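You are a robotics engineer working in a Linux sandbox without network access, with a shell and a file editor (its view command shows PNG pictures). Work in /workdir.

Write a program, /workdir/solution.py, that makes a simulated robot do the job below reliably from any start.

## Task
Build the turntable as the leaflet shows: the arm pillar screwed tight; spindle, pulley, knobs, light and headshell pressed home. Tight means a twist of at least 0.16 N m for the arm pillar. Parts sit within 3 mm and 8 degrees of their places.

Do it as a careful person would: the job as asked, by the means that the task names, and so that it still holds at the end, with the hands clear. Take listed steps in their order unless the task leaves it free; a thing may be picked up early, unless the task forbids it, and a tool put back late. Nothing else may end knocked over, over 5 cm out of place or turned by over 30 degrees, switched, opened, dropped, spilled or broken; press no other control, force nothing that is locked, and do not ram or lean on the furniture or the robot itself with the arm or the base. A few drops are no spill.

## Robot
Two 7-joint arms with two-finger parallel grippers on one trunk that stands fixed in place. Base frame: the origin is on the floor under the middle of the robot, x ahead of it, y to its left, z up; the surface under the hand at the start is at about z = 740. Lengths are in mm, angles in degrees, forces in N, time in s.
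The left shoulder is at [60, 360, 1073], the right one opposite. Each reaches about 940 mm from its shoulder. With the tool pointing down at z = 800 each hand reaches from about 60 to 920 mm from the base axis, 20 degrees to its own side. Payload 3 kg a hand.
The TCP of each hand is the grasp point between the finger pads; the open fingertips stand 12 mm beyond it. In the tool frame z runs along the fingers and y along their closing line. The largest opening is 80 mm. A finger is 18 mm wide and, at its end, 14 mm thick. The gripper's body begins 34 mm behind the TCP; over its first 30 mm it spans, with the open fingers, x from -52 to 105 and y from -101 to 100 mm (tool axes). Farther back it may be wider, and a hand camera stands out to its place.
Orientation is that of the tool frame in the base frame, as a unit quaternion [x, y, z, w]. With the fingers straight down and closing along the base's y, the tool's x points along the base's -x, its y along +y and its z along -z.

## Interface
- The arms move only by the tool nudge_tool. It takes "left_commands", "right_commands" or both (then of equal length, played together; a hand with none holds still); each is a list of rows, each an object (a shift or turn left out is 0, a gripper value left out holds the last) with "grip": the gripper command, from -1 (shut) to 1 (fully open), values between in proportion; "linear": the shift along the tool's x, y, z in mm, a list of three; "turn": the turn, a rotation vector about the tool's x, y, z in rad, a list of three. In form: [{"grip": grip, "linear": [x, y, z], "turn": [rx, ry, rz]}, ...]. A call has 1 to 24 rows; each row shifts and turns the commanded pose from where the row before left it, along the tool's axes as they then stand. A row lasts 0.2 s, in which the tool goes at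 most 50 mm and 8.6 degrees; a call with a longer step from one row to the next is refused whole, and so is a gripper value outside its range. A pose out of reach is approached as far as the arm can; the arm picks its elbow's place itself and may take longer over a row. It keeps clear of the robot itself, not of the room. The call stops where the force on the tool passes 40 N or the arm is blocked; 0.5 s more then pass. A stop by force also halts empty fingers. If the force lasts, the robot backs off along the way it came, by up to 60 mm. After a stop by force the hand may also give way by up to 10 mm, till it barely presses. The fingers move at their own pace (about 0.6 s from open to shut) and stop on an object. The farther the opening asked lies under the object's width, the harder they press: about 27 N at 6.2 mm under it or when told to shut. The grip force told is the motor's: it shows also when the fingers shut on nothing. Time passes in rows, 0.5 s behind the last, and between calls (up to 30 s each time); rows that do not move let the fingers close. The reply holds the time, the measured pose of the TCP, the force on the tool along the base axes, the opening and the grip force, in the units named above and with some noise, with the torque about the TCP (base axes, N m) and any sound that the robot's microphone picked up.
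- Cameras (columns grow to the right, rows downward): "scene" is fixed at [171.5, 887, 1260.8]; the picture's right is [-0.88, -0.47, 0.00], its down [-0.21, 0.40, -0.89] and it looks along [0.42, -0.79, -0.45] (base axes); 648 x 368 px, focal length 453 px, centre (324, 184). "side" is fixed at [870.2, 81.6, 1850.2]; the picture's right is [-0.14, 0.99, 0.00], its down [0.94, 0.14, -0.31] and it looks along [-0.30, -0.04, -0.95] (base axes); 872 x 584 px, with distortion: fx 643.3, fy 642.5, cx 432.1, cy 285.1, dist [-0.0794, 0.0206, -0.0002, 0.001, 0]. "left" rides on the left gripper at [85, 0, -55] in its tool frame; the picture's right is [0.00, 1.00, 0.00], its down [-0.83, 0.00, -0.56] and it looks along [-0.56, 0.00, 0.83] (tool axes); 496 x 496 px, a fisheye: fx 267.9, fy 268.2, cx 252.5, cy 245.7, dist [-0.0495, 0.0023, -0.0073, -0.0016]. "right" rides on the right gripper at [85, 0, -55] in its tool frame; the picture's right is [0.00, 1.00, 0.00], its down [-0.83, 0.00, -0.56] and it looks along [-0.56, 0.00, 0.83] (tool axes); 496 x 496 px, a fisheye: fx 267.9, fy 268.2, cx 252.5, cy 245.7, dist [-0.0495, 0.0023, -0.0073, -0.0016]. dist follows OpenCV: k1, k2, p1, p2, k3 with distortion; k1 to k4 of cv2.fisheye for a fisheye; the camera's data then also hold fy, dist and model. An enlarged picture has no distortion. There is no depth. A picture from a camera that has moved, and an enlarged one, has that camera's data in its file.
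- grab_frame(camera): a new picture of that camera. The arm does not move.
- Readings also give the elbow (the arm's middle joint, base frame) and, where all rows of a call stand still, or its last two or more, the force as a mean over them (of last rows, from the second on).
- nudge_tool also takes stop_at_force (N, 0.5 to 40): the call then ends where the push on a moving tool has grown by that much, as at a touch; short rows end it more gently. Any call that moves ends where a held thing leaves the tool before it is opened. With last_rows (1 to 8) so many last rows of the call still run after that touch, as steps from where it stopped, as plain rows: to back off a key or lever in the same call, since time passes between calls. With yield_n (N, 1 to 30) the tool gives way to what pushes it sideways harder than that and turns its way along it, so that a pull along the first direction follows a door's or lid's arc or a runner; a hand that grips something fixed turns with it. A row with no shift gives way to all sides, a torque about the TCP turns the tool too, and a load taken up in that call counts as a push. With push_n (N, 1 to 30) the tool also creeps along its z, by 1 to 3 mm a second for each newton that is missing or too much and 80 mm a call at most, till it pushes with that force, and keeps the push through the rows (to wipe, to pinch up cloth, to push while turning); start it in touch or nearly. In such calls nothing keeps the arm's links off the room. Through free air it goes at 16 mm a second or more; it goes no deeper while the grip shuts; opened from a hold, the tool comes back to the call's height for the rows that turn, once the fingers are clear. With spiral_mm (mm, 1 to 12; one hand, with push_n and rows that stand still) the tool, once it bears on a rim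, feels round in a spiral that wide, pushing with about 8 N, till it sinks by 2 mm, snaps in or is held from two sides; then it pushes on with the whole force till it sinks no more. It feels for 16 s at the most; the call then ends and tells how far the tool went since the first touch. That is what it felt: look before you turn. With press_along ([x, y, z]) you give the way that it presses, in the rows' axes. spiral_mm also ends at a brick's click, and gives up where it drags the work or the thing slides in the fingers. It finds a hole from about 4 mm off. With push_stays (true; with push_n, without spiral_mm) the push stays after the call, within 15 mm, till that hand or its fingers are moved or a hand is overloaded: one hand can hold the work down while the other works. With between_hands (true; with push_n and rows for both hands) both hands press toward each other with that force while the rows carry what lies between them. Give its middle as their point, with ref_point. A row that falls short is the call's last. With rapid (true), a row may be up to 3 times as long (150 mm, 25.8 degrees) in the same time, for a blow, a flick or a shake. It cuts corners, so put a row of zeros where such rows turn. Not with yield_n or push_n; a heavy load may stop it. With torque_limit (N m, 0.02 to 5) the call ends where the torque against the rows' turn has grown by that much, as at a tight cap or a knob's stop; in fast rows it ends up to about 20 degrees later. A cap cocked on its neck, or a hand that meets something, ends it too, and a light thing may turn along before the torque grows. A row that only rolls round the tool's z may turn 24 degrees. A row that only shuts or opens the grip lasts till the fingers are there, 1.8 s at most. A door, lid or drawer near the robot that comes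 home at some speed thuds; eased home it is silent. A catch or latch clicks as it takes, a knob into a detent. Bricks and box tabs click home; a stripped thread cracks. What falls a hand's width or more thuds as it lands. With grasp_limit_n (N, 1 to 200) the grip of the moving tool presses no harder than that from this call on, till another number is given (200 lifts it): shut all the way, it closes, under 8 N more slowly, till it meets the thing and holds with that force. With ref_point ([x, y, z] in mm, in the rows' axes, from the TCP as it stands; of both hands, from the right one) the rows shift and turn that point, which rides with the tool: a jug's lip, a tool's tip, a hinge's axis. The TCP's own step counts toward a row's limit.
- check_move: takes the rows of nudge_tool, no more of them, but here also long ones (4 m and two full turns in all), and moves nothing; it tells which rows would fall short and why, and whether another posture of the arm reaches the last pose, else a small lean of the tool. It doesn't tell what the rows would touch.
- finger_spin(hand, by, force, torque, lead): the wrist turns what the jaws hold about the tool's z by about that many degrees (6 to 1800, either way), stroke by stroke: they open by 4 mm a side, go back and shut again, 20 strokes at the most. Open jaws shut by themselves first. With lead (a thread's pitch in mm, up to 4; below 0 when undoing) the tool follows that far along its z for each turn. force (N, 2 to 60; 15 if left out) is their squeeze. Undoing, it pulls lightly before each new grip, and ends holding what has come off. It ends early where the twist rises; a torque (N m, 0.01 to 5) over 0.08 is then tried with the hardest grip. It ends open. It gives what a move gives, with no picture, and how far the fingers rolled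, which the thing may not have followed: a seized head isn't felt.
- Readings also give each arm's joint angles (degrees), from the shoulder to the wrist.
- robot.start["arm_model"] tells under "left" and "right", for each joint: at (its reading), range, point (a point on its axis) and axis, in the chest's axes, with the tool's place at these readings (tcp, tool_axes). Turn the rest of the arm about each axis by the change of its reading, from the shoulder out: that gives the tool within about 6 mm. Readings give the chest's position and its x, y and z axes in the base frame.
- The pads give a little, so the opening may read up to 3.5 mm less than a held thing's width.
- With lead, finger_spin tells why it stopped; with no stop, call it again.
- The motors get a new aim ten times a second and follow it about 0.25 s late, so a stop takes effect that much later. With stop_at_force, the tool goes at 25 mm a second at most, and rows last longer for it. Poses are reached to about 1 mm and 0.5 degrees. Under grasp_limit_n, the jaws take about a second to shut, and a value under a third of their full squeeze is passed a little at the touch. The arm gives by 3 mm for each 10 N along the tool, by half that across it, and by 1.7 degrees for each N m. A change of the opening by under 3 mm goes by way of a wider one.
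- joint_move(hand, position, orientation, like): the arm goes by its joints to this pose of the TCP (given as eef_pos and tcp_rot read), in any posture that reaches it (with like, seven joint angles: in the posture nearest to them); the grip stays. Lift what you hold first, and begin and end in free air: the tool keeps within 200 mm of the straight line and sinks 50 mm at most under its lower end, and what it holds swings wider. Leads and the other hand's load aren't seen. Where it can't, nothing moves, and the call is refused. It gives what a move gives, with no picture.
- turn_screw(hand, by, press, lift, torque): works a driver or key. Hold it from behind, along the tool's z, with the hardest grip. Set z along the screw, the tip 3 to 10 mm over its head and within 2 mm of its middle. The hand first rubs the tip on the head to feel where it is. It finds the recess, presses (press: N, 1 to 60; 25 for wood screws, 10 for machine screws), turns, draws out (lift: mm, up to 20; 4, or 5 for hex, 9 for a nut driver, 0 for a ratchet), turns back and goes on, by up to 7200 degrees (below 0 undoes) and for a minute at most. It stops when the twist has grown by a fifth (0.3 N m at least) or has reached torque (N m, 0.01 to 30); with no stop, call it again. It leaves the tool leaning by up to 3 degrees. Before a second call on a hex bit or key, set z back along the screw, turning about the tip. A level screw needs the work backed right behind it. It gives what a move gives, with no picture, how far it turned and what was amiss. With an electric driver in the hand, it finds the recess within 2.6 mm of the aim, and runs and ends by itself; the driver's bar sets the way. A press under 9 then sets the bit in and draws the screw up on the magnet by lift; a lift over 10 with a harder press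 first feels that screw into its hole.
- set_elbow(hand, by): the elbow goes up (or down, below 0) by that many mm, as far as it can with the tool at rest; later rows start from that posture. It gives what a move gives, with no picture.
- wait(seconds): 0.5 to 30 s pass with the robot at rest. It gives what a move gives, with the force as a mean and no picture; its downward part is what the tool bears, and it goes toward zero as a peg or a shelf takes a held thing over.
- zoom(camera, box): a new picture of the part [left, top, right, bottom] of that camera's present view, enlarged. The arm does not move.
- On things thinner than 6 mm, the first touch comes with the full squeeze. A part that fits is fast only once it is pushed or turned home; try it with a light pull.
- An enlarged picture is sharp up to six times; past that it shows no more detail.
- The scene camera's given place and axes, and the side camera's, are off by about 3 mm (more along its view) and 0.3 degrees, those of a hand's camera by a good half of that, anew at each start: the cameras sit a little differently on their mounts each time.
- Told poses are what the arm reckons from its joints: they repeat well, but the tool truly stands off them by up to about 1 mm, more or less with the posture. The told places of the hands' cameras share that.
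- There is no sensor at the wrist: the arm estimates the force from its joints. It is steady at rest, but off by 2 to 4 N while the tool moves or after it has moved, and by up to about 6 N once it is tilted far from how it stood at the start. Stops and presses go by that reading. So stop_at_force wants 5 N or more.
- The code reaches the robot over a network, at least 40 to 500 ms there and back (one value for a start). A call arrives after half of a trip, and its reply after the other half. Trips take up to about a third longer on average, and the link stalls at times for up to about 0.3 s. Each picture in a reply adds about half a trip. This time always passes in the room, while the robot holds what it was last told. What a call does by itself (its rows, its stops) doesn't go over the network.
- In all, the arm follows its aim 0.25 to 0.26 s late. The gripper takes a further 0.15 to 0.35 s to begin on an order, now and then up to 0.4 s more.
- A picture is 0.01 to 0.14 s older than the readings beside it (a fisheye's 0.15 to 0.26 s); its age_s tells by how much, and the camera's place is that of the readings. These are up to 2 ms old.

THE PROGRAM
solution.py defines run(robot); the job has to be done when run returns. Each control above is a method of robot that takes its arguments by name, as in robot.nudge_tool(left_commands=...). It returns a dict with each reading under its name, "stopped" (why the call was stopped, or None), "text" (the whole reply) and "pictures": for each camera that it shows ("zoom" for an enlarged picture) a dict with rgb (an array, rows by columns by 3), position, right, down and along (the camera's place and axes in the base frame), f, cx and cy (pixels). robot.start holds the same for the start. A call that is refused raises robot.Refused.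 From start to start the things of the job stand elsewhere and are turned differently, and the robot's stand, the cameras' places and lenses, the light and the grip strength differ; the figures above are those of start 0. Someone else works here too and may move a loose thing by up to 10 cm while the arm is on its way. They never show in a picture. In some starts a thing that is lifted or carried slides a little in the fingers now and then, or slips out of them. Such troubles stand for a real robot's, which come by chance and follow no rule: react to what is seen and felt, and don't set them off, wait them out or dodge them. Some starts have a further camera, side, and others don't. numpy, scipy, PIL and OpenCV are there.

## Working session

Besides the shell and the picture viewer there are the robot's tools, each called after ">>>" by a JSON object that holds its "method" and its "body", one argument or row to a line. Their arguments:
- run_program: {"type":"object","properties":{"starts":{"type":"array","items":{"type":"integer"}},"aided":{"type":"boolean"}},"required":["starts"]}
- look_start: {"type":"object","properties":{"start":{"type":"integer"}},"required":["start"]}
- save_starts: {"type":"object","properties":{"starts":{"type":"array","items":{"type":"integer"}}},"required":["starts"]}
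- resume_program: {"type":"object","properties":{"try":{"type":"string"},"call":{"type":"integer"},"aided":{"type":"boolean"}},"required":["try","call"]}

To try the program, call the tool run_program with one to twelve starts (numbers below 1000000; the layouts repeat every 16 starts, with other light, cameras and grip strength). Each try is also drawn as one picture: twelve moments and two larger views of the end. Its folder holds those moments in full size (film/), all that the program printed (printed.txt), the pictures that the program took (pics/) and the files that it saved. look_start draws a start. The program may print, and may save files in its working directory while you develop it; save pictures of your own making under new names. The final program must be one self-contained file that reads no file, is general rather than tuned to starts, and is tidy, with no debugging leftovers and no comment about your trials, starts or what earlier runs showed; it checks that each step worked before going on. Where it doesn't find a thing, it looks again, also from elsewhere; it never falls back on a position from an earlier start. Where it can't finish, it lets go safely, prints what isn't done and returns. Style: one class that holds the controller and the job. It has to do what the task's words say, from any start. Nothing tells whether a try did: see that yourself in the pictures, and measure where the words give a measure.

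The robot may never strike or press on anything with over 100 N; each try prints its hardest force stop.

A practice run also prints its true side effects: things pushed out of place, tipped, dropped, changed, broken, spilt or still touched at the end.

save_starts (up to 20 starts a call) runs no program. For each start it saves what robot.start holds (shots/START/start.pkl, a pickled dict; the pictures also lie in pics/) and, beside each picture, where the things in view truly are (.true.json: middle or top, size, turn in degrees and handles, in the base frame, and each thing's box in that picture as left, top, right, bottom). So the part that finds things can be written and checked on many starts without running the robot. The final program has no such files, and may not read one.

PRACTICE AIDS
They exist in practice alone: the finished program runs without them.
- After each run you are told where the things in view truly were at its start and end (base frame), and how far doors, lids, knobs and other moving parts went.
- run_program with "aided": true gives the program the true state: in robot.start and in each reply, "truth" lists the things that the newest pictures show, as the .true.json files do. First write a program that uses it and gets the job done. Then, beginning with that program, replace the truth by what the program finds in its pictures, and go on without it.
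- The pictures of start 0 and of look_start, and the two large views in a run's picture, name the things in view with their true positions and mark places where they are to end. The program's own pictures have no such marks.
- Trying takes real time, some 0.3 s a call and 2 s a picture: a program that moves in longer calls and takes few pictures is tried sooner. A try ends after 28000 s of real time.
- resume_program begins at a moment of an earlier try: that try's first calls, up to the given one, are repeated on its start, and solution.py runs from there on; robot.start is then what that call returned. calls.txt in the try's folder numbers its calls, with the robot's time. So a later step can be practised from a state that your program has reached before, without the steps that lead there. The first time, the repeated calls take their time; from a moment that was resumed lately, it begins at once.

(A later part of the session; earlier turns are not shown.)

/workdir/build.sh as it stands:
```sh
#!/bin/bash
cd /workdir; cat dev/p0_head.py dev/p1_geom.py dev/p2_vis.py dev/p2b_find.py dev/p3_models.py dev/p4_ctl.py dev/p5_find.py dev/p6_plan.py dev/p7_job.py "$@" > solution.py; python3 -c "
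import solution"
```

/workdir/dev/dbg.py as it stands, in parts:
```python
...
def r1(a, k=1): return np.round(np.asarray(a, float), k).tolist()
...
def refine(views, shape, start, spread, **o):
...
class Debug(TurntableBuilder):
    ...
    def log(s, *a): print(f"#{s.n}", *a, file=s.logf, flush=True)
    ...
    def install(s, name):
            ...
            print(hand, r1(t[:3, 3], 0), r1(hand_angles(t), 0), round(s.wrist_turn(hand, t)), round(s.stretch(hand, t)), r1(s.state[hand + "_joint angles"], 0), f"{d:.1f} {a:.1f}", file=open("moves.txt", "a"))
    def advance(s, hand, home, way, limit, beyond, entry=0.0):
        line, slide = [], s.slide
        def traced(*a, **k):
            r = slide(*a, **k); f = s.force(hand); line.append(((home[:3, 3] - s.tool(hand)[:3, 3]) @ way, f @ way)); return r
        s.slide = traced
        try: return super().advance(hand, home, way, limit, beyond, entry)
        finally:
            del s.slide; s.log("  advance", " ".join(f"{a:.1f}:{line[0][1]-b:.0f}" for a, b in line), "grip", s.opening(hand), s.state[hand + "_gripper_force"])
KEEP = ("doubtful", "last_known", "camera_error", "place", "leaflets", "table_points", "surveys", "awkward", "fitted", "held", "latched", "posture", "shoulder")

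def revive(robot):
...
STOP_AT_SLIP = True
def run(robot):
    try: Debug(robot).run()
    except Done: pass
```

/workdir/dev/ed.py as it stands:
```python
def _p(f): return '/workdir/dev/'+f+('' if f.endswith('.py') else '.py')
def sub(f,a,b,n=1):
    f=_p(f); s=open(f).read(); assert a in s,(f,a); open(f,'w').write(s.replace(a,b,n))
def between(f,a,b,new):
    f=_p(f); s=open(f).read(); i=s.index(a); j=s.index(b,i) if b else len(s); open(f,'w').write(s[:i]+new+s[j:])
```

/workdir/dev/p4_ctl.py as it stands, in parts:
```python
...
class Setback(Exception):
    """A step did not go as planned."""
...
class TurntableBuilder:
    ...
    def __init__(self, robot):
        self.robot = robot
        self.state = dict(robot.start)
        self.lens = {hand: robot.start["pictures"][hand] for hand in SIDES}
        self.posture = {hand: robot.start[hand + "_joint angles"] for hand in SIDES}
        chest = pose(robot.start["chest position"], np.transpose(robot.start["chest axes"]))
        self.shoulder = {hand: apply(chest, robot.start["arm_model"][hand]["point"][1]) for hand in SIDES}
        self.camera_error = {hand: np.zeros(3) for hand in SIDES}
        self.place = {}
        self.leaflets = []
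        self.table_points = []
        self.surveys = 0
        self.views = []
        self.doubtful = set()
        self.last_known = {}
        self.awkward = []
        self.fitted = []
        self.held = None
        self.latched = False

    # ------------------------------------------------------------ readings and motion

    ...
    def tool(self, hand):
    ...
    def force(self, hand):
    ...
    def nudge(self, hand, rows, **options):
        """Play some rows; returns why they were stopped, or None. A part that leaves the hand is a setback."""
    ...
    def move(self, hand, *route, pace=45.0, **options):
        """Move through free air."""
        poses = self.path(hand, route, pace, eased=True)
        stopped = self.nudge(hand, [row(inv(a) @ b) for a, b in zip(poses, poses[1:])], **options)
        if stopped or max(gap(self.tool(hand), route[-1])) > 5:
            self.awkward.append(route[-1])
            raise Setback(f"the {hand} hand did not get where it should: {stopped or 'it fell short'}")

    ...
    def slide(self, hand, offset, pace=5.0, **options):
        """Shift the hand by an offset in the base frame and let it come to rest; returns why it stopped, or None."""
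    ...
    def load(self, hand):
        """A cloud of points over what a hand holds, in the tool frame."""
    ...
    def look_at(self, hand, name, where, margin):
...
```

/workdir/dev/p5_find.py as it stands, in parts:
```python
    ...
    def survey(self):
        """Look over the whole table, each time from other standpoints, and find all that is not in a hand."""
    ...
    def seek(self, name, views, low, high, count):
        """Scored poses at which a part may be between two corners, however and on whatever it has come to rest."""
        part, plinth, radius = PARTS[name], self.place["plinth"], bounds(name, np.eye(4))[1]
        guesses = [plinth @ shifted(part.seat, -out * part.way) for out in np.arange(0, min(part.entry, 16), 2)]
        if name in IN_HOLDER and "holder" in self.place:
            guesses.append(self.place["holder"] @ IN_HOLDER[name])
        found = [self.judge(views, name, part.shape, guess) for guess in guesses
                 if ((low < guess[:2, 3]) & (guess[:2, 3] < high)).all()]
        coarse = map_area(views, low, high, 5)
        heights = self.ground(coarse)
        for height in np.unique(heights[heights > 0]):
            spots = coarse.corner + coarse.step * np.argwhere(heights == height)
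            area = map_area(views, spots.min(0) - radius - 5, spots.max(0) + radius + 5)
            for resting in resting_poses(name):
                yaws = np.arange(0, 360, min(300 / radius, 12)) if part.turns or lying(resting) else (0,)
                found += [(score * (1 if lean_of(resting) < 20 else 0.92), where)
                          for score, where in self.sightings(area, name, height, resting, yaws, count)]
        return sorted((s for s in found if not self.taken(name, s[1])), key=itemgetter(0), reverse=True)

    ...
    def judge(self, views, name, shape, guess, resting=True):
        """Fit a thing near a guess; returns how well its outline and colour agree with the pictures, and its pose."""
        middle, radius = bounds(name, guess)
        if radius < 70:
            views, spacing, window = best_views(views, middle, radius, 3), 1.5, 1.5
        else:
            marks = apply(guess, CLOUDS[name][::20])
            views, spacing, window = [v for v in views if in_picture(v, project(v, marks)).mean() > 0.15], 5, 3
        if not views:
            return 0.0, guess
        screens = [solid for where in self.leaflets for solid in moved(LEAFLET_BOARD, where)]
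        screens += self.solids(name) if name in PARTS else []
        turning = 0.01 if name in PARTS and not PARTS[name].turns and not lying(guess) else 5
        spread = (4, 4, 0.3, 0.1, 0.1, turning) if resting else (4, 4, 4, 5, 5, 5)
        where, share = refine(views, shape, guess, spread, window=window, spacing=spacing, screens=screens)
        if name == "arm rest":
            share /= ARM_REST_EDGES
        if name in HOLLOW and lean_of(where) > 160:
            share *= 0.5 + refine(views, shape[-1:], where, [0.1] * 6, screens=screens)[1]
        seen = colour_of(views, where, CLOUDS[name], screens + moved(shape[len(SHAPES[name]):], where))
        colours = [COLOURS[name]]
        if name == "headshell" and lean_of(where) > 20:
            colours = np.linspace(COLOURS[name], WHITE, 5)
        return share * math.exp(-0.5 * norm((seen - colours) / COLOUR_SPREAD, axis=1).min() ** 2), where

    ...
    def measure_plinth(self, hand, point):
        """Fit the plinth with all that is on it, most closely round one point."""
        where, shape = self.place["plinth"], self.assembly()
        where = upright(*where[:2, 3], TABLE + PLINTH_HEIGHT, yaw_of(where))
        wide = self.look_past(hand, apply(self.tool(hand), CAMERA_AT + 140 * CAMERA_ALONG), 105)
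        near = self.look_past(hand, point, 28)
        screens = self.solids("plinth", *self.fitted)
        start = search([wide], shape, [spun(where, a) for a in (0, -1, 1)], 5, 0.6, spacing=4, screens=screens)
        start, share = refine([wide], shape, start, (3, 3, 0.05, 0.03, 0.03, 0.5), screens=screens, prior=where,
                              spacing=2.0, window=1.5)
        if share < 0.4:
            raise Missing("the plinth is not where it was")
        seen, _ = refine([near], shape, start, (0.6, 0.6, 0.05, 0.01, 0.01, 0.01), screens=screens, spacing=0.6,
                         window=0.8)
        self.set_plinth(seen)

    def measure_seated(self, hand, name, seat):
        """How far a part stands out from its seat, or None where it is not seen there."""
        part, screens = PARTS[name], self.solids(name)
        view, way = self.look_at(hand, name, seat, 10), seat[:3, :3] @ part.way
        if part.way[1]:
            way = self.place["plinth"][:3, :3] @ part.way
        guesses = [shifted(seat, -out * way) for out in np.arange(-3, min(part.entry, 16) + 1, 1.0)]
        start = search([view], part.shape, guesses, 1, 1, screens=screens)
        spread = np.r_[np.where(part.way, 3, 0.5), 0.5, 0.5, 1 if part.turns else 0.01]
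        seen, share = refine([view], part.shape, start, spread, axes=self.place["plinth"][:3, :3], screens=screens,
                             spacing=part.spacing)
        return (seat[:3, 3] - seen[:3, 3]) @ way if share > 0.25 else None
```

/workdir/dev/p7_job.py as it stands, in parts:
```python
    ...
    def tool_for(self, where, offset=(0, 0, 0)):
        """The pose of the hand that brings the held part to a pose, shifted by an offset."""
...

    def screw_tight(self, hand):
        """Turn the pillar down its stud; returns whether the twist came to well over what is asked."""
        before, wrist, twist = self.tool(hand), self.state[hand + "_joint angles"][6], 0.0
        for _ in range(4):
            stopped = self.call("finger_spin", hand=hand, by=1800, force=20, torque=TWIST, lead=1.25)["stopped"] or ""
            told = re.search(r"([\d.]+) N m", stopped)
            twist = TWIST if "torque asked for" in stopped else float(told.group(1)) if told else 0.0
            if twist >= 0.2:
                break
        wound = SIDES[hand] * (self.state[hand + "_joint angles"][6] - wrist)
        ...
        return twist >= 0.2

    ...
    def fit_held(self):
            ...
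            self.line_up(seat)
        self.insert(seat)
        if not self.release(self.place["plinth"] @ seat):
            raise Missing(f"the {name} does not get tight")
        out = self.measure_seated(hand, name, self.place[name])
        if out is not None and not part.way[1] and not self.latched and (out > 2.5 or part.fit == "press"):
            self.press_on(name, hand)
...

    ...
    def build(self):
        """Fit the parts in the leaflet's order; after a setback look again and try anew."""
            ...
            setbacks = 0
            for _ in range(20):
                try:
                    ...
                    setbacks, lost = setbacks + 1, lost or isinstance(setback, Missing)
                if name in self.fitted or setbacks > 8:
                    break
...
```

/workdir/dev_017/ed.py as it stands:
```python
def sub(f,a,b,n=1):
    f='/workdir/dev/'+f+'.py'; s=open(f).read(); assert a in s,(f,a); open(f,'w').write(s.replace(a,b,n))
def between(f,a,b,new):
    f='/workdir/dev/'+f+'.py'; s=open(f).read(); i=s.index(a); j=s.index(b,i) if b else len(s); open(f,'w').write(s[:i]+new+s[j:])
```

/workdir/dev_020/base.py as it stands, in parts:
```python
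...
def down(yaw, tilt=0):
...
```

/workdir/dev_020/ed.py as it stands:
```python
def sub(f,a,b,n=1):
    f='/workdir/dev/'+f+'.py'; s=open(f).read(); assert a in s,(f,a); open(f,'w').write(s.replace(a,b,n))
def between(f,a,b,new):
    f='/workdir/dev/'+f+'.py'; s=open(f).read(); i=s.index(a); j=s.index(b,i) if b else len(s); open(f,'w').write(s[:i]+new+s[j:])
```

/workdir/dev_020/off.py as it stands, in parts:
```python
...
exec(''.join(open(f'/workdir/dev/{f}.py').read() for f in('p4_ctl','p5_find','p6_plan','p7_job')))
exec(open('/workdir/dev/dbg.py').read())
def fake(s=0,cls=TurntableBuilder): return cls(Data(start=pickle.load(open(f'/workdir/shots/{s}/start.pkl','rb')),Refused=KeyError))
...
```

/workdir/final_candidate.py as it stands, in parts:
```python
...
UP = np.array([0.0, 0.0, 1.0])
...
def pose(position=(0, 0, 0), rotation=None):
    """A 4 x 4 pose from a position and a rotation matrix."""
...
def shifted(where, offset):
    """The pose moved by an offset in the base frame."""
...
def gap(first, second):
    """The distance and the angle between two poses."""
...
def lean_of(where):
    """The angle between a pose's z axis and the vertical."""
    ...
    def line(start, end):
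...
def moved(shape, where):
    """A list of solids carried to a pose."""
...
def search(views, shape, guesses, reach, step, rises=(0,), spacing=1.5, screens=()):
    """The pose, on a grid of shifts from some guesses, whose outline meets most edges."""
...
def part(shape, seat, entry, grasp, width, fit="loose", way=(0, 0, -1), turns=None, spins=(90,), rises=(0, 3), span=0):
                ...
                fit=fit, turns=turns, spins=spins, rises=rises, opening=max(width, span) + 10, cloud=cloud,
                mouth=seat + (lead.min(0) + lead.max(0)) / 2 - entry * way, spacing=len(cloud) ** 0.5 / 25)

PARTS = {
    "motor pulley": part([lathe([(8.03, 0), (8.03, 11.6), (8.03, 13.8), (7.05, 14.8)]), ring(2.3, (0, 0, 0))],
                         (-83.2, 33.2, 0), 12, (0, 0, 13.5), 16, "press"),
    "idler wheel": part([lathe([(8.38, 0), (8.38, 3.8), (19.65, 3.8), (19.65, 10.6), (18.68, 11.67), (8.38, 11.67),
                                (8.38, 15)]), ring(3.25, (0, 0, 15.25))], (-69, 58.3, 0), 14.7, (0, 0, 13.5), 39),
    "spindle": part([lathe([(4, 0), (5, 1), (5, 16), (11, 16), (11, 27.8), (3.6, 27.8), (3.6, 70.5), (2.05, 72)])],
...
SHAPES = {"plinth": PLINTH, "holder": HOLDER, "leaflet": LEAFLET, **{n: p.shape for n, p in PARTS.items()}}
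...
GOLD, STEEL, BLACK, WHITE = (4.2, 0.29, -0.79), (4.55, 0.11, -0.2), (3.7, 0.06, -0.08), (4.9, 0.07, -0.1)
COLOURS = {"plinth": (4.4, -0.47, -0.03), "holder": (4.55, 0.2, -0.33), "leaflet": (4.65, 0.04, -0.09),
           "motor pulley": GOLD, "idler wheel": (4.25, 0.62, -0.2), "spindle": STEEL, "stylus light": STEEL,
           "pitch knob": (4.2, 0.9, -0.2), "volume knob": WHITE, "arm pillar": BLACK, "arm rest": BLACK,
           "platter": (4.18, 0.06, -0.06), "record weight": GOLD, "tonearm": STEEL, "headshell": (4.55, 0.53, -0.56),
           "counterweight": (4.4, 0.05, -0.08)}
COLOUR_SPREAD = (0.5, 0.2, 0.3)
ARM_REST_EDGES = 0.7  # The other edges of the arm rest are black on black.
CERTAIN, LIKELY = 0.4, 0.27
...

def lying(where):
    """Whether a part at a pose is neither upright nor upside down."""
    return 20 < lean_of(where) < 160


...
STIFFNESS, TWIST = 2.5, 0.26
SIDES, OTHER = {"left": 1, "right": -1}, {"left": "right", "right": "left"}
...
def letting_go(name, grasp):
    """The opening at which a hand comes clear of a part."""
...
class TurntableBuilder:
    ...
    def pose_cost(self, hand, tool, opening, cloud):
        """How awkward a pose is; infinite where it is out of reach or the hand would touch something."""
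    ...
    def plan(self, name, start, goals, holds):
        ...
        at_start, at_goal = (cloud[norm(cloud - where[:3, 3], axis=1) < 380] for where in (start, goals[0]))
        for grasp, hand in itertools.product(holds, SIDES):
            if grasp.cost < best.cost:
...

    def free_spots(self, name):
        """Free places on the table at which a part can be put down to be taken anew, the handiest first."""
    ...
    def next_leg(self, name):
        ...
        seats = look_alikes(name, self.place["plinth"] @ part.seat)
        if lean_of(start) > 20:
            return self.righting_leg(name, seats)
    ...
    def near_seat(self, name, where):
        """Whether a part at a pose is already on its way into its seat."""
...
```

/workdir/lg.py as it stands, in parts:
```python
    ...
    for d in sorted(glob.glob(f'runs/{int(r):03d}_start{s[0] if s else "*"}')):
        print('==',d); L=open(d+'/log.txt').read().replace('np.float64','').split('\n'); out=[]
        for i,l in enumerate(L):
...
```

View /workdir/pics/m1.png

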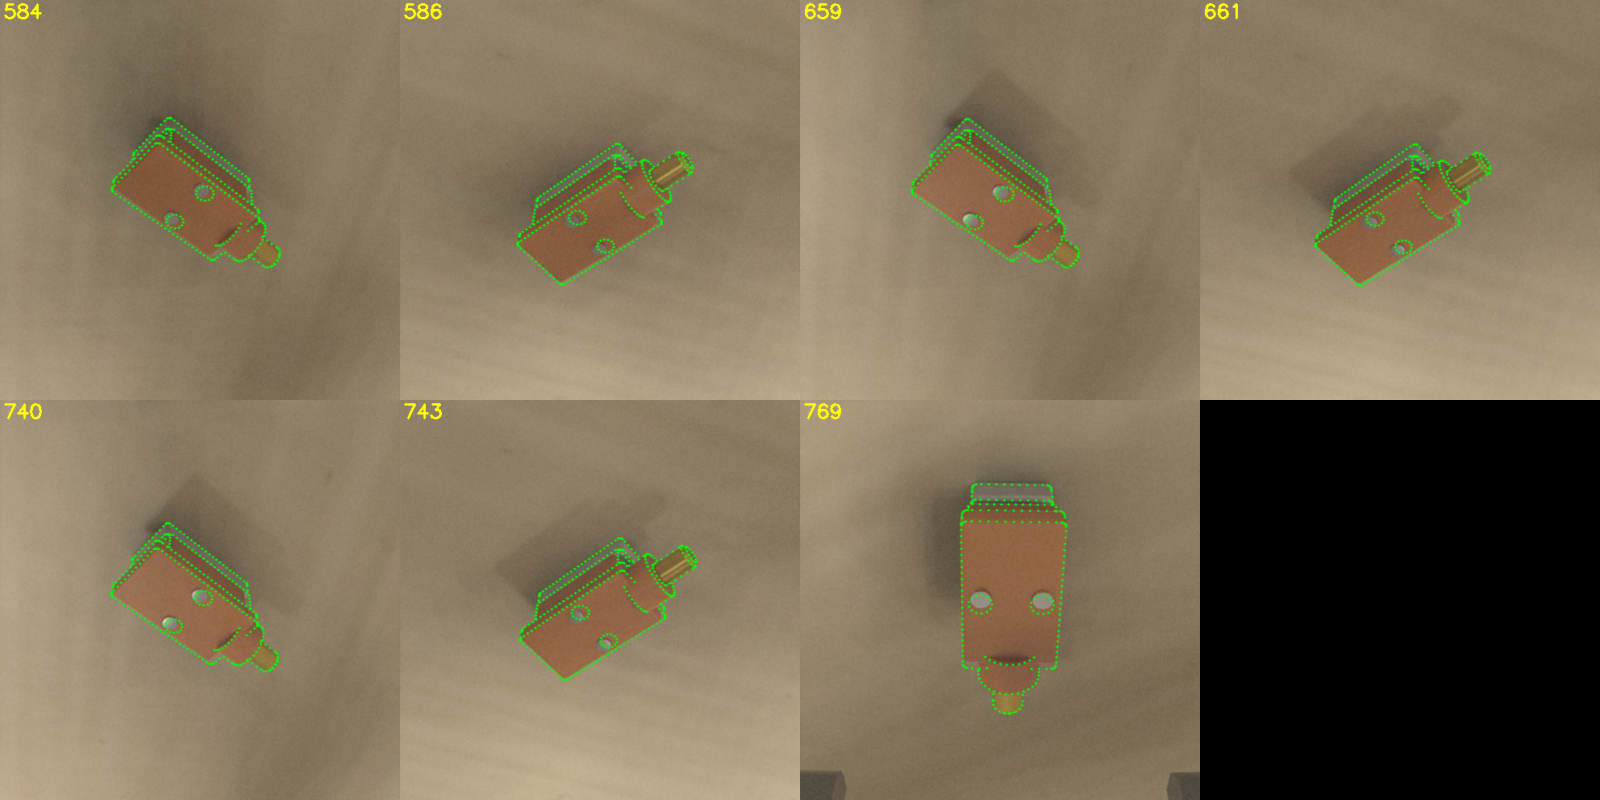

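```bash
cd /workdir && python3 - <<'E'
exec(open('/workdir/dev/ed.py').read())
# C: rest before going on
sub('p4_ctl','''        if stopped or max(gap(self.tool(hand), route[-1])) > 5:
''','''        if not stopped and max(gap(self.tool(hand), route[-1])) > 1.6:
            stopped = self.nudge(hand, [{}] * 3)
        if stopped or max(gap(self.tool(hand), route[-1])) > 5:
''')
sub('p5_find','''        if name == "arm rest":
            share /= ARM_REST_EDGES
''','''        if resting:
            where[2, 3] = np.clip(where[2, 3], guess[2, 3] - 0.7, guess[2, 3] + 0.7)
        if name == "arm rest":
            share /= ARM_REST_EDGES
''')
# D: shadow
sub('p5_find','''        colours = [COLOURS[name]]
        if name == "headshell" and lean_of(where) > 20:
            colours = np.linspace(COLOURS[name], WHITE, 5)
''','''        colours = np.linspace(COLOURS[name], WHITE if name == "headshell" and toppled(where) else COLOURS[name], 5)
        if norm(views[0].eye - middle) < 240:
            colours = np.vstack([colours, colours - HAND_SHADOW])
''')
sub('p3_models','''COLOUR_SPREAD = (0.5, 0.2, 0.3)
''','''COLOUR_SPREAD, HAND_SHADOW = (0.5, 0.2, 0.3), (0.4, 0, 0)
''')
sub('p3_models','''def lying(where):
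    """Whether a part at a pose is neither upright nor upside down."""
    return 20 < lean_of(where) < 160
''','''def toppled(where):
    return lean_of(where) > 35


def lying(where):
    """Whether a part at a pose is neither upright nor upside down."""
    return toppled(where) and lean_of(where) < 160
''')
sub('p6_plan','if lean_of(start) > 20:','if toppled(start):')
sub('p5_find','(score * (1 if lean_of(resting) < 20 else 0.92), where)','(score * (0.92 if toppled(resting) else 1), where)')
# B: lead-in
between('p6_plan','        for grasp, hand in itertools.product(holds, SIDES):','    def free_spots','''        part, lead_in = PARTS[name], [0 * UP]
        if part.sideways and self.near_seat(name, goals[0]):
            lead_in.append(35 * UP - (part.entry + 5) * self.place["plinth"][:3, :3] @ part.way)

        def put_cost(goal):
            return max(self.pose_cost(hand, shifted(goal, offset) @ grasp.hold, letting_go(name, grasp), at_goal)
                       for offset in lead_in)

        for grasp, hand in itertools.product(holds, SIDES):
            if grasp.cost < best.cost:
                take, source = min(((self.pose_cost(hand, p @ grasp.take, grasp.opening, at_start), p)
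                                    for p in starts), key=itemgetter(0))
                if grasp.cost + take < best.cost:
                    put, target = min(((put_cost(p), p) for p in goals), key=itemgetter(0))
                    if grasp.cost + take + put < best.cost:
                        best = Data(hand=hand, grasp=grasp, source=source, target=target, cost=grasp.cost + take + put)
        return best

''')
sub('p3_models','''                mouth=seat + (lead.min(0) + lead.max(0)) / 2 - entry * way, spacing=len(cloud) ** 0.5 / 25)''','''                mouth=seat + (lead.min(0) + lead.max(0)) / 2 - entry * way, spacing=len(cloud) ** 0.5 / 25,
                sideways=not way[2])''')
sub('p5_find','''        view, way = self.look_at(hand, name, seat, 10), seat[:3, :3] @ part.way
        if part.way[1]:
            way = self.place["plinth"][:3, :3] @ part.way
''','''        view, way = self.look_at(hand, name, seat, 10), self.place["plinth"][:3, :3] @ part.way
''')
sub('p7_job','not part.way[1] and not self.latched and (out','not part.sideways and not self.latched and (out')
# A: near fit on the tonearm
sub('p5_find','''        seen, _ = refine([near], shape, start, (0.6,''','''        if PARTS[self.held.name].sideways:
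            shape, screens = moved(SHAPES["tonearm"], PARTS["tonearm"].seat), []
            across = [start @ pose((aside, 0, 0)) for aside in sorted(np.arange(-4, 4.1, 0.4), key=abs)]
            start = search([near], shape, across, 0, 0.4, spacing=0.6)
        seen, _ = refine([near], shape, start, (0.6,''')
between('p7_job','    def advance(','    def screw_tight','''    def advance(self, hand, home, way, limit, beyond, entry=0.0, rim_limit=math.inf):
        """Feel toward a pose in short steps until the push reaches a limit; returns how far off it is then."""
        self.slide(hand, 0 * way)
        at_rest = self.force(hand)
        for _ in range(60):
            off = home[:3, 3] - self.tool(hand)[:3, 3]
            left, push = off @ way, (at_rest - self.force(hand)) @ way
            if push > min(limit, 5 if self.latched else rim_limit if left > 0.65 * entry else limit):
                break
            free = push < 3 and 7 < left < entry - 3
            steer = 0.6 * (off - left * way) * (push < 2 and left > entry - 1)
            if left < 0.5 - beyond or self.slide(hand, way * min(4.0 if free else 1.5, left + beyond) + steer):
                break
        if push > 2:
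            self.slide(hand, -way * (push - 1) / STIFFNESS)
        return left

    def insert(self, seat):
        """Lower the held part home, feeling round for the opening where it bears on the rim."""
        name, hand, part = self.held.name, self.held.hand, PARTS[self.held.name]
        home, limit = self.tool_for(self.place["plinth"] @ seat), 15 if part.fit == "press" else 7
        left = self.advance(hand, home, -UP, limit, 5, part.entry)
        if left > (7.5 if part.fit == "screw" else 3) and not self.latched:
            self.nudge(hand, [{}, {}], push_n=8, spiral_mm=3.5, press_along=(-self.tool(hand)[2, :3]).tolist())
            left = self.advance(hand, home, -UP, limit, 5)
        if not self.latched and left > part.entry - 4:
            self.slide(hand, UP * (part.entry + 5 - left))
            raise Setback(f"the {name} does not go in")

    def insert_sideways(self, seat):
        """Slide the held part home. The plinth gives way to a hard push, so back off from the rim and aim anew."""
        name, hand, part = self.held.name, self.held.hand, PARTS[self.held.name]
        plinth, snaps = self.place["plinth"], part.fit == "press"
        way = plinth[:3, :3] @ part.way
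        for aside, rise in ((0, 0), (0, -1.1), (0, 1.1), (1.1, 0), (-1.1, 0), (0, -2.2), (0, 2.2)):
            home = self.tool_for(plinth @ shifted(seat, (aside, 0, rise)))
            left = self.advance(hand, home, way, 10 if snaps else 7, 3.5 * snaps, part.entry, rim_limit=4.5)
            if self.latched or (left < 2 and not snaps):
                return
            self.slide(hand, -way * (part.entry + 6 - left))
            if left < 0.65 * part.entry:
                break
        raise Setback(f"the {name} does not go in")

''')
sub('p7_job','''        self.insert(seat)
''','''        self.latched = False
        (self.insert_sideways if part.sideways else self.insert)(seat)
''')
sub('p7_job','for _ in range(20):','for _ in range(30):')
sub('p7_job','setbacks > 8','setbacks > 11')
s=open('dev/dbg.py').read()
s=s.replace("def advance(s, hand, home, way, limit, beyond, entry=0.0):","def advance(s, hand, home, way, *aa, **kk):").replace("super().advance(hand, home, way, limit, beyond, entry)","super().advance(hand, home, way, *aa, **kk)")
s=s.replace("line.append(((home[:3, 3] - s.tool(hand)[:3, 3]) @ way, f @ way)); return r","e = home[:3, 3] - s.tool(hand)[:3, 3]; line.append((e @ way, f @ way)); cross.append(r1((e - (e @ way) * way) @ (np.eye(3) if way[2] else s.place['plinth'][:3, :3]))); return r")
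s=s.replace("line, slide = [], s.slide","line, cross, slide = [], [], s.slide")
s=s.replace('s.state[hand + "_gripper_force"])\n','s.state[hand + "_gripper_force"]); s.log("  cross", " ".join(f"{c[0]},{c[1] if way[2] else c[2]}" for c in cross[:9]))\n')
open('dev/dbg.py','w').write(s)
open('dev/res.py','w').write('''
def run(robot):
    revive(robot); b = Debug(robot)
    vars(b).update(_pickle.loads(_pickle.load(open(f"/workdir/runs/{RUN}/states.pkl", "rb"))[CALL])); b.n = CALL
    b.lens = {h: robot.start["pictures"][h] for h in SIDES}
    first = [True]; b.calibrate = lambda hand: None; survey = b.survey
    def once():
        if first: first.clear()
        else: survey()
    b.survey = once
    done = list(b.fitted); install = b.install
    def skip(name):
        if name not in done: install(name)
        if name in b.fitted and name == UNTIL: raise Done
    b.install = skip
    try: b.run()
    except Done: pass
''')
E
cat > res.sh <<'E'
#!/bin/bash
# res.sh RUN CALL [UNTIL] [extra]
cd /workdir; printf '\nRUN, CALL, UNTIL = "%s", %s, "%s"\n' "$1" "$2" "$3" > /tmp/resargs.py; ./build.sh dev/dbg.py /tmp/resargs.py dev/res.py $4
E
chmod +x res.sh; ./res.sh 021_start10 622; grep -n "^ *62[0-4]" runs/021_start10/calls.txt | cut -c1-150; grep -n "lean_of([a-z]*) [<>] 20" dev/p[3-7]_*.py | grep -v old
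```

```text
620:620 1267.0 s zoom
621:621 1269.3 s nudge_tool
622:622 1269.8 s zoom
623:623 1276.2 s nudge_tool
624:624 1279.8 s nudge_tool
```

>>> {"method": "resume_program", "body": {
  "try": "runs/021_start10",
  "call": 622,
  "aided": true
}}

```text
start 10: the program ran to its end; ended at 3732 s after 931 calls; force stops 0; side effects: none; picture: runs/022_start10/film.png
truly, at the start (base frame, mm): turntable plinth middle [614.0, 89.0, 769.0], turned 175.0 degrees; idler wheel middle [815.0, 157.0, 747.0], turned -28.0 degrees; platter middle [499.0, 334.0, 760.0], turned 63.0 degrees; record weight middle [462.0, -176.0, 751.0], turned -88.0 degrees; arm rest middle [683.0, -106.0, 781.0], turned -93.0 degrees; tonearm middle [689.0, -166.0, 773.0], turned -93.0 degrees; counterweight middle [597.0, -267.0, 751.0], turned -102.0 degrees; spindle middle [836.0, -163.0, 776.0], turned -132.0 degrees; motor pulley middle [600.0, 495.0, 748.0], turned 168.0 degrees; arm pillar middle [536.0, -183.0, 766.0], turned 116.0 degrees; headshell middle [666.0, -231.0, 750.0], turned -76.0 degrees; stylus light middle [684.0, -283.0, 765.0], turned -50.0 degrees; volume knob middle [687.0, 244.0, 749.0], turned 108.0 degrees; pitch knob middle [756.0, 266.0, 749.0], turned 56.0 degrees; turntable parts holder middle [681.0, -136.0, 757.0], turned -93.0 degrees; leaflet middle [959.0, 110.0, 873.0], turned -90.0 degrees
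truly, at the end (base frame, mm): turntable plinth middle [613.0, 88.0, 769.0], turned 176.0 degrees; idler wheel middle [678.0, 25.0, 792.0], turned -125.0 degrees; platter middle [653.0, 77.0, 807.0], turned 42.0 degrees; record weight middle [653.0, 77.0, 838.0], turned -70.0 degrees; arm rest middle [514.0, 113.0, 805.0], turned -4.0 degrees; tonearm middle [511.0, 68.0, 831.0], turned 178.0 degrees; counterweight middle [508.0, 8.0, 832.0], turned -3.0 degrees; spindle middle [653.0, 77.0, 804.0], turned -91.0 degrees; arm pillar middle [509.0, 38.0, 810.0], turned 146.0 degrees; headshell middle [514.0, 157.0, 828.0], turned 178.0 degrees; stylus light middle [600.0, 178.0, 799.0], turned -11.0 degrees; volume knob middle [739.0, 158.0, 793.0], turned 179.0 degrees; pitch knob middle [558.0, 174.0, 793.0], turned 134.0 degrees
Setback: the counterweight does not sit in its seat.
Setback: the counterweight is not where it was.
Setback: the counterweight is not where it was.
Setback: the counterweight is not where it was.
Setback: the counterweight is not to be seen.
Setback: the counterweight is not where it was.
Setback: the counterweight is not to be seen.
Setback: the left hand did not get where it should: it fell short.
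Setback: the left hand did not get where it should: it fell short.
Setback: the left hand did not get where it should: it fell short.
Setback: the left hand did not get where it should: it fell short.
Setback: the left hand did not get where it should: it fell short.
Not fitted: counterweight.
```

```bash
cd /workdir; grep -v "SEEK\|f[0-9]* counterweight:" runs/022_start10/log.txt | sed 's/np.float64//g' | cut -c1-200 | head -64; grep -n "" runs/022_start10/moves.txt | awk '$(NF-1)>5' | cut -c1-160
```

```text
#622 INSTALL headshell held=True sim 1273 real 0
#627   f1 plinth wide: 0.64 at [615.4, 86.9, 784.1] d [-0.5, -0.3, -0.0] rot [-0.0, -0.0, 0.3] err [2.4, -1.1, 0.1] tilt 0
#627   f2 plinth near: 0.72 at [614.2, 87.3, 784.1] d [-0.0, 0.3, 0.0] rot [-0.0, 0.0, 0.0] err [1.2, -0.7, 0.1] tilt 0
#628   f3 held headshell: 0.49 at [522.4, 169.4, 851.0] d [-0.0, -0.0, -0.1] rot [0.0, 0.4, -0.0] err [1.4, 1.4, -1.0] tilt 90
#641   advance 14.4:0 13.0:0 11.7:1 9.8:2 9.3:2 7.7:3 6.9:6 6.9:2 grip 17.3 36.3
#641   cross -0.2,0.0 0.1,-0.0 -0.4,0.0 0.5,-0.0 -0.0,0.0 0.2,-0.0 0.7,-0.1 0.7,-0.1
#650   advance 15.3:0 13.9:0 12.6:0 10.5:1 9.8:2 8.6:3 7.4:5 7.5:2 grip 17.3 36.3
#650   cross 0.4,-0.0 -0.3,0.0 0.3,-0.0 0.5,-0.0 -0.4,0.0 0.0,-0.0 0.1,-0.0 0.0,-0.0
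#662   nudge_tool stopped=None heard=snap  [46.8, 17.3]
#664   advance 15.8:0 14.0:-0 12.6:-1 10.9:-1 10.0:-0 9.0:1 7.3:3 6.8:4 5.8:5 3.3:4 2.1:4 1.8:7 1.8:1 grip 17.3 36.1
#664   cross -0.1,0.0 -0.3,0.0 0.2,-0.0 0.6,-0.0 -0.2,0.0 0.2,-0.0 0.4,-0.0 0.4,-0.0 1.0,-0.1
#667   f4 seated headshell: 0.50 at [520.5, 158.4, 817.1] d [-0.0, -0.2, -0.0] rot [0.1, -0.0, 0.1] err [1.5, 1.4, 0.1] tilt 90
#667 INSTALL counterweight held=False sim 1352 real 202
#667   0s lean 0 -> 0 width 22 open 46
#667   plan right cost 1.0 final True [-12.0, -0.0, -0.0] [86.0, -0.0, -0.0] [0.0, 0.0, 14.0] [598.0, -269.0, 739.0] [508.0, 9.0, 821.0]
#682   f11 held counterweight: 0.74 at [599.3, -269.0, 739.3] d [0.3, -0.1, -0.0] rot [0.0, -0.0, 0.5] err [2.3, -1.0, -0.7] tilt 90
#682 INSTALL counterweight held=True sim 1376 real 226
#686   f12 plinth wide: 0.68 at [615.8, 86.8, 784.1] d [1.5, -0.4, -0.0] rot [-0.0, -0.0, 0.0] err [2.8, -1.2, 0.1] tilt 0
#686   f13 plinth near: 0.82 at [615.0, 87.8, 784.1] d [0.1, 0.9, 0.0] rot [-0.0, 0.0, -0.0] err [2.0, -0.2, 0.1] tilt 0
#687   f14 held counterweight: 0.86 at [505.8, -22.1, 886.2] d [0.3, 0.0, -0.2] rot [0.1, 1.1, 0.1] err [1.8, 0.9, -0.8] tilt 90
#706   advance 29.5:0 28.7:-0 27.4:-0 25.1:1 24.1:1 22.3:1 21.0:1 16.8:0 12.4:1 9.0:1 4.7:2 3.2:1 1.8:1 0.4:1 grip 21.6 36.1
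#706   cross -0.2,0.0 0.3,-0.0 -0.5,0.0 -0.1,0.0 0.5,-0.0 0.1,-0.0 0.0,-0.0 0.2,-0.0 -0.3,0.0
#709   f15 seated counterweight: 0.59 at [509.3, 7.1, 821.0] d [0.3, -0.4, -0.1] rot [-0.0, 0.3, 1.4] err [1.3, -0.9, 1.0] tilt 90
#709 SETBACK the counterweight does not sit in its seat
#751 SURVEY 23s [[865.0, 111.0], [863.0, 872.0], [1076.0, 529.0]] doubtful ['counterweight'] missing [] off [('headshell', [5.3, -0.4, -0.3])]
#751 INSTALL counterweight held=False sim 1498 real 440
#756   INSPECT counterweight [509.0, 10.0, 832.0] -> 0.03 ([485.0, 25.8, 794.5], 0) {'centre': [508.0, 8.0, 832.0], 'tilt': 90, 'yaw': -3.0}
#766   INSPECT counterweight [592.0, 68.0, 821.0] -> 0.13 ([611.4, 42.6, 821.7], 0) {'centre': [508.0, 8.0, 832.0], 'tilt': 90, 'yaw': -3.0}
#775   INSPECT counterweight [277.0, -215.0, 751.0] -> 0.26 ([277.0, -246.2, 751.6], 0) {'centre': [508.0, 8.0, 832.0], 'tilt': 90, 'yaw': -3.0}
#784   INSPECT counterweight [274.0, -11.0, 749.0] -> 0.28 ([254.7, -19.5, 751.2], 0) {'centre': [508.0, 8.0, 832.0], 'tilt': 90, 'yaw': -3.0}
#793   INSPECT counterweight [652.0, 138.0, 822.0] -> 0.17 ([675.0, 145.2, 821.8], 0) {'centre': [508.0, 8.0, 832.0], 'tilt': 90, 'yaw': -3.0}
#801   INSPECT counterweight [274.0, 14.0, 749.0] -> 0.12 ([272.3, -5.6, 748.2], 90) {'centre': [508.0, 8.0, 832.0], 'tilt': 90, 'yaw': -3.0}
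#809   INSPECT counterweight [668.0, 113.0, 822.0] -> 0.14 ([657.1, 137.2, 819.6], 90) {'centre': [508.0, 8.0, 832.0], 'tilt': 90, 'yaw': -3.0}
#809   0s lean 0 -> 0 width 22 open 46
#809   plan right cost 0.9 final True [107.0, 0.0, -0.0] [86.0, -0.0, 0.0] [0.0, 0.0, 14.0] [255.0, -19.0, 740.0] [508.0, 9.0, 821.0]
#817 SETBACK the counterweight is not where it was
#863 SURVEY 30s [[864.0, 110.0], [863.0, 872.0], [1076.0, 493.0]] doubtful ['counterweight'] missing [] off [('headshell', [4.7, -0.2, -0.3]), ('counterweight', [-253.3, -27.5, -79.8])]
#863 INSTALL counterweight held=False sim 1866 real 950
#870   INSPECT counterweight [255.0, -19.0, 751.0] -> 0.22 ([254.1, -24.7, 750.8], 90) {'centre': [508.0, 8.0, 832.0], 'tilt': 90, 'yaw': -3.0}
#881   INSPECT counterweight [278.0, 10.0, 752.0] -> 0.27 ([255.0, 21.4, 751.0], 0) {'centre': [508.0, 8.0, 832.0], 'tilt': 90, 'yaw': -3.0}
#891   INSPECT counterweight [278.0, -221.0, 750.0] -> 0.19 ([276.8, -244.1, 751.0], 0) {'centre': [508.0, 8.0, 832.0], 'tilt': 90, 'yaw': -3.0}
#902   INSPECT counterweight [278.0, -43.0, 750.0] -> 0.31 ([287.4, -37.8, 751.1], 0) {'centre': [508.0, 8.0, 832.0], 'tilt': 90, 'yaw': -3.0}
#911   INSPECT counterweight [594.0, 71.0, 822.0] -> 0.11 ([598.6, 92.3, 821.8], 90) {'centre': [508.0, 8.0, 832.0], 'tilt': 90, 'yaw': -3.0}
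#918   INSPECT counterweight [643.0, 135.0, 821.0] -> 0.10 ([631.7, 143.0, 819.7], 90) {'centre': [508.0, 8.0, 832.0], 'tilt': 90, 'yaw': -3.0}
#926   INSPECT counterweight [667.0, 131.0, 822.0] -> 0.17 ([675.6, 142.4, 819.5], 90) {'centre': [508.0, 8.0, 832.0], 'tilt': 90, 'yaw': -3.0}
#936   INSPECT counterweight [499.0, -8.0, 793.0] -> 0.14 ([477.4, -4.6, 792.7], 90) {'centre': [508.0, 8.0, 832.0], 'tilt': 90, 'yaw': -3.0}
#936   0s lean 0 -> 0 width 22 open 46
#936   plan left cost 1.3 final True [-169.0, 0.0, 0.0] [-94.0, 0.0, -0.0] [0.0, 0.0, 14.0] [287.0, -38.0, 740.0] [508.0, 10.0, 821.0]
#946 SETBACK the counterweight is not where it was
#993 SURVEY 31s [[863.0, 110.0], [863.0, 872.0], [1077.0, 467.0]] doubtful ['counterweight'] missing [] off [('headshell', [4.7, 0.1, 0.3]), ('counterweight', [-220.6, -45.8, -79.9])]
#993 INSTALL counterweight held=False sim 2300 real 1498
#1002   INSPECT counterweight [287.0, -38.0, 751.0] -> 0.27 ([275.0, -36.0, 750.8], 90) {'centre': [508.0, 8.0, 832.0], 'tilt': 90, 'yaw': -3.0}
#1007   INSPECT counterweight [280.0, -52.0, 751.0] -> 0.30 ([256.1, -48.2, 751.2], 0) {'centre': [508.0, 8.0, 832.0], 'tilt': 90, 'yaw': -3.0}
#1012   INSPECT counterweight [276.0, -205.0, 751.0] -> 0.30 ([277.0, -236.6, 751.2], 0) {'centre': [508.0, 8.0, 832.0], 'tilt': 90, 'yaw': -3.0}
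#1022   INSPECT counterweight [654.0, 4.0, 822.0] -> 0.15 ([660.5, 7.1, 819.6], 90) {'centre': [508.0, 8.0, 832.0], 'tilt': 90, 'yaw': -3.0}
#1027   INSPECT counterweight [600.0, 102.0, 821.0] -> 0.11 ([622.2, 115.3, 821.9], 0) {'centre': [508.0, 8.0, 832.0], 'tilt': 90, 'yaw': -3.0}
#1036   INSPECT counterweight [633.0, 143.0, 819.0] -> 0.15 ([636.7, 144.5, 819.7], 90) {'centre': [508.0, 8.0, 832.0], 'tilt': 90, 'yaw': -3.0}
#1041   INSPECT counterweight [486.0, 204.0, 796.0] -> 0.13 ([464.2, 174.1, 751.0], 90) {'centre': [508.0, 8.0, 832.0], 'tilt': 90, 'yaw': -3.0}
#1041   0s lean 0 -> 0 width 22 open 46
#1041   plan left cost 1.3 final True [-180.0, 0.0, -0.0] [-94.0, -0.0, -0.0] [0.0, 0.0, 14.0] [277.0, -237.0, 740.0] [507.0, 10.0, 821.0]
#1055 SETBACK the counterweight is not where it was
#1100 SURVEY 30s [[865.0, 110.0], [863.0, 872.0], [1077.0, 527.0]] doubtful ['counterweight'] missing [] off [('headshell', [5.6, -0.4, -0.1]), ('counterweight', [-231.3, -237.5, -79.8])]
#1100 INSTALL counterweight held=False sim 2640 real 1971
#1109   INSPECT counterweight [277.0, -229.0, 751.0] -> 0.21 ([277.2, -259.7, 751.1], 0) {'centre': [508.0, 8.0, 832.0], 'tilt': 90, 'yaw': -3.0}
161:left [277.0, -324.0, 1035.0] [-95.0, 0.0, 0.0] 22 651 [65.0, 33.0, 10.0, 78.0, -6.0, 70.0, -20.0] 217.4 4.8
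193:left [280.0, -299.0, 962.0] [-120.0, -0.0, -0.0] -3 615 [-92.0, -33.0, 160.0, 89.0, 12.0, 60.0, -55.0] 139.8 0.2
234:left [279.0, -385.0, 922.0] [-160.0, -0.0, -0.0] -41 691 [63.0, 54.0, 18.0, 59.0, -16.0, 69.0, -80.0] 937.1 159.6
235:left [279.0, -385.0, 922.0] [-160.0, -0.0, -0.0] -41 691 [63.0, 54.0, 18.0, 59.0, -16.0, 69.0, -80.0] 937.1 159.6
236:left [279.0, -385.0, 922.0] [-160.0, -0.0, -0.0] -41 691 [63.0, 54.0, 18.0, 59.0, -16.0, 69.0, -80.0] 937.1 159.6
237:left [279.0, -385.0, 922.0] [-160.0, -0.0, -0.0] -41 691 [63.0, 54.0, 18.0, 59.0, -16.0, 69.0, -80.0] 937.1 159.6
238:left [279.0, -385.0, 922.0] [-160.0, -0.0, -0.0] -41 691 [63.0, 54.0, 18.0, 59.0, -16.0, 69.0, -80.0] 843.5 160.1
239:left [279.0, -385.0, 922.0] [-160.0, -0.0, -0.0] -41 691 [63.0, 54.0, 18.0, 59.0, -16.0, 69.0, -80.0] 577.6 160.1
240:left [279.0, -385.0, 922.0] [-160.0, -0.0, -0.0] -41 691 [63.0, 54.0, 18.0, 59.0, -16.0, 69.0, -80.0] 646.3 160.1
241:left [279.0, -385.0, 922.0] [-160.0, -0.0, -0.0] -41 691 [63.0, 54.0, 18.0, 59.0, -16.0, 69.0, -80.0] 700.2 159.6
242:left [279.0, -385.0, 922.0] [-160.0, -0.0, -0.0] -41 691 [63.0, 54.0, 18.0, 59.0, -16.0, 69.0, -80.0] 931.7 159.6
243:left [279.0, -385.0, 922.0] [-160.0, -0.0, -0.0] -41 691 [63.0, 54.0, 18.0, 59.0, -16.0, 69.0, -80.0] 1207.9 159.6
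244:left [279.0, -385.0, 922.0] [-160.0, -0.0, -0.0] -41 691 [63.0, 54.0, 18.0, 59.0, -16.0, 69.0, -80.0] 891.9 160.1
245:left [279.0, -385.0, 922.0] [-160.0, -0.0, -0.0] -41 691 [63.0, 54.0, 18.0, 59.0, -16.0, 69.0, -80.0] 937.1 159.6
246:left [279.0, -385.0, 922.0] [-160.0, -0.0, -0.0] -41 691 [63.0, 54.0, 18.0, 59.0, -16.0, 69.0, -80.0] 798.3 160.1
247:left [279.0, -385.0, 922.0] [-160.0, -0.0, -0.0] -41 691 [63.0, 54.0, 18.0, 59.0, -16.0, 69.0, -80.0] 535.2 160.1
248:left [279.0, -385.0, 922.0] [-160.0, -0.0, -0.0] -41 691 [63.0, 54.0, 18.0, 59.0, -16.0, 69.0, -80.0] 628.9 160.1
249:left [279.0, -385.0, 922.0] [-160.0, -0.0, -0.0] -41 691 [63.0, 54.0, 18.0, 59.0, -16.0, 69.0, -80.0] 691.8 159.6
250:left [279.0, -385.0, 922.0] [-160.0, -0.0, -0.0] -41 691 [63.0, 54.0, 18.0, 59.0, -16.0, 69.0, -80.0] 910.7 159.6
251:left [279.0, -385.0, 922.0] [-160.0, -0.0, -0.0] -41 691 [63.0, 54.0, 18.0, 59.0, -16.0, 69.0, -80.0] 1179.1 159.6
252:left [279.0, -385.0, 922.0] [-160.0, -0.0, -0.0] -41 691 [63.0, 54.0, 18.0, 59.0, -16.0, 69.0, -80.0] 863.9 160.1
253:left [279.0, -385.0, 922.0] [-160.0, -0.0, -0.0] -41 691 [63.0, 54.0, 18.0, 59.0, -16.0, 69.0, -80.0] 937.1 159.6
254:left [279.0, -385.0, 922.0] [-160.0, -0.0, -0.0] -41 691 [63.0, 54.0, 18.0, 59.0, -16.0, 69.0, -80.0] 762.9 160.1
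255:left [279.0, -385.0, 922.0] [-160.0, -0.0, -0.0] -41 691 [63.0, 54.0, 18.0, 59.0, -16.0, 69.0, -80.0] 505.4 160.1
256:left [279.0, -385.0, 922.0] [-160.0, -0.0, -0.0] -41 691 [63.0, 54.0, 18.0, 59.0, -16.0, 69.0, -80.0] 593.7 159.8
257:left [279.0, -385.0, 922.0] [-160.0, -0.0, -0.0] -41 691 [63.0, 54.0, 18.0, 59.0, -16.0, 69.0, -80.0] 642.8 159.7
258:left [279.0, -385.0, 922.0] [-160.0, -0.0, -0.0] -41 691 [63.0, 54.0, 18.0, 59.0, -16.0, 69.0, -80.0] 901.8 159.6
259:left [279.0, -385.0, 922.0] [-160.0, -0.0, -0.0] -41 691 [63.0, 54.0, 18.0, 59.0, -16.0, 69.0, -80.0] 1128.6 159.7
260:left [279.0, -385.0, 922.0] [-160.0, -0.0, -0.0] -41 691 [63.0, 54.0, 18.0, 59.0, -16.0, 69.0, -80.0] 847.7 160.1
261:left [279.0, -385.0, 922.0] [-160.0, -0.0, -0.0] -41 691 [63.0, 54.0, 18.0, 59.0, -16.0, 69.0, -80.0] 937.1 159.6
262:left [279.0, -385.0, 922.0] [-160.0, -0.0, -0.0] -41 691 [63.0, 54.0, 18.0, 59.0, -16.0, 69.0, -80.0] 843.5 160.1
263:left [279.0, -385.0, 922.0] [-160.0, -0.0, -0.0] -41 691 [63.0, 54.0, 18.0, 59.0, -16.0, 69.0, -80.0] 577.6 160.1
264:left [279.0, -385.0, 922.0] [-160.0, -0.0, -0.0] -41 691 [63.0, 54.0, 18.0, 59.0, -16.0, 69.0, -80.0] 646.3 160.1
265:left [279.0, -385.0, 922.0] [-160.0, -0.0, -0.0] -41 691 [63.0, 54.0, 18.0, 59.0, -16.0, 69.0, -80.0] 700.2 159.6
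266:left [279.0, -385.0, 922.0] [-160.0, -0.0, -0.0] -41 691 [63.0, 54.0, 18.0, 59.0, -16.0, 69.0, -80.0] 931.7 159.6
267:left [279.0, -385.0, 922.0] [-160.0, -0.0, -0.0] -41 691 [63.0, 54.0, 18.0, 59.0, -16.0, 69.0, -80.0] 1207.9 159.6
268:left [279.0, -385.0, 922.0] [-160.0, -0.0, -0.0] -41 691 [63.0, 54.0, 18.0, 59.0, -16.0, 69.0, -80.0] 891.9 160.1
269:left [279.0, -385.0, 922.0] [-160.0, -0.0, -0.0] -41 691 [63.0, 54.0, 18.0, 59.0, -16.0, 69.0, -80.0] 937.1 159.6
270:left [279.0, -385.0, 922.0] [-160.0, -0.0, -0.0] -41 691 [63.0, 54.0, 18.0, 59.0, -16.0, 69.0, -80.0] 798.3 160.1
271:left [279.0, -385.0, 922.0] [-160.0, -0.0, -0.0] -41 691 [63.0, 54.0, 18.0, 59.0, -16.0, 69.0, -80.0] 535.2 160.1
272:left [279.0, -385.0, 922.0] [-160.0, -0.0, -0.0] -41 691 [63.0, 54.0, 18.0, 59.0, -16.0, 69.0, -80.0] 628.9 160.1
273:left [279.0, -385.0, 922.0] [-160.0, -0.0, -0.0] -41 691 [63.0, 54.0, 18.0, 59.0, -16.0, 69.0, -80.0] 691.8 159.6
274:left [279.0, -385.0, 922.0] [-160.0, -0.0, -0.0] -41 691 [63.0, 54.0, 18.0, 59.0, -16.0, 69.0, -80.0] 910.7 159.6
275:left [279.0, -385.0, 922.0] [-160.0, -0.0, -0.0] -41 691 [63.0, 54.0, 18.0, 59.0, -16.0, 69.0, -80.0] 1179.1 159.6
276:left [279.0, -385.0, 922.0] [-160.0, -0.0, -0.0] -41 691 [63.0, 54.0, 18.0, 59.0, -16.0, 69.0, -80.0] 863.9 160.1
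277:left [279.0, -385.0, 922.0] [-160.0, -0.0, -0.0] -41 691 [63.0, 54.0, 18.0, 59.0, -16.0, 69.0, -80.0] 937.1 159.6
278:left [279.0, -385.0, 922.0] [-160.0, -0.0, -0.0] -41 691 [63.0, 54.0, 18.0, 59.0, -16.0, 69.0, -80.0] 937.1 159.6
279:left [279.0, -385.0, 922.0] [-160.0, -0.0, -0.0] -41 691 [63.0, 54.0, 18.0, 59.0, -16.0, 69.0, -80.0] 937.1 159.6
280:left [279.0, -385.0, 922.0] [-160.0, -0.0, -0.0] -41 691 [63.0, 54.0, 18.0, 59.0, -16.0, 69.0, -80.0] 937.1 159.6
```

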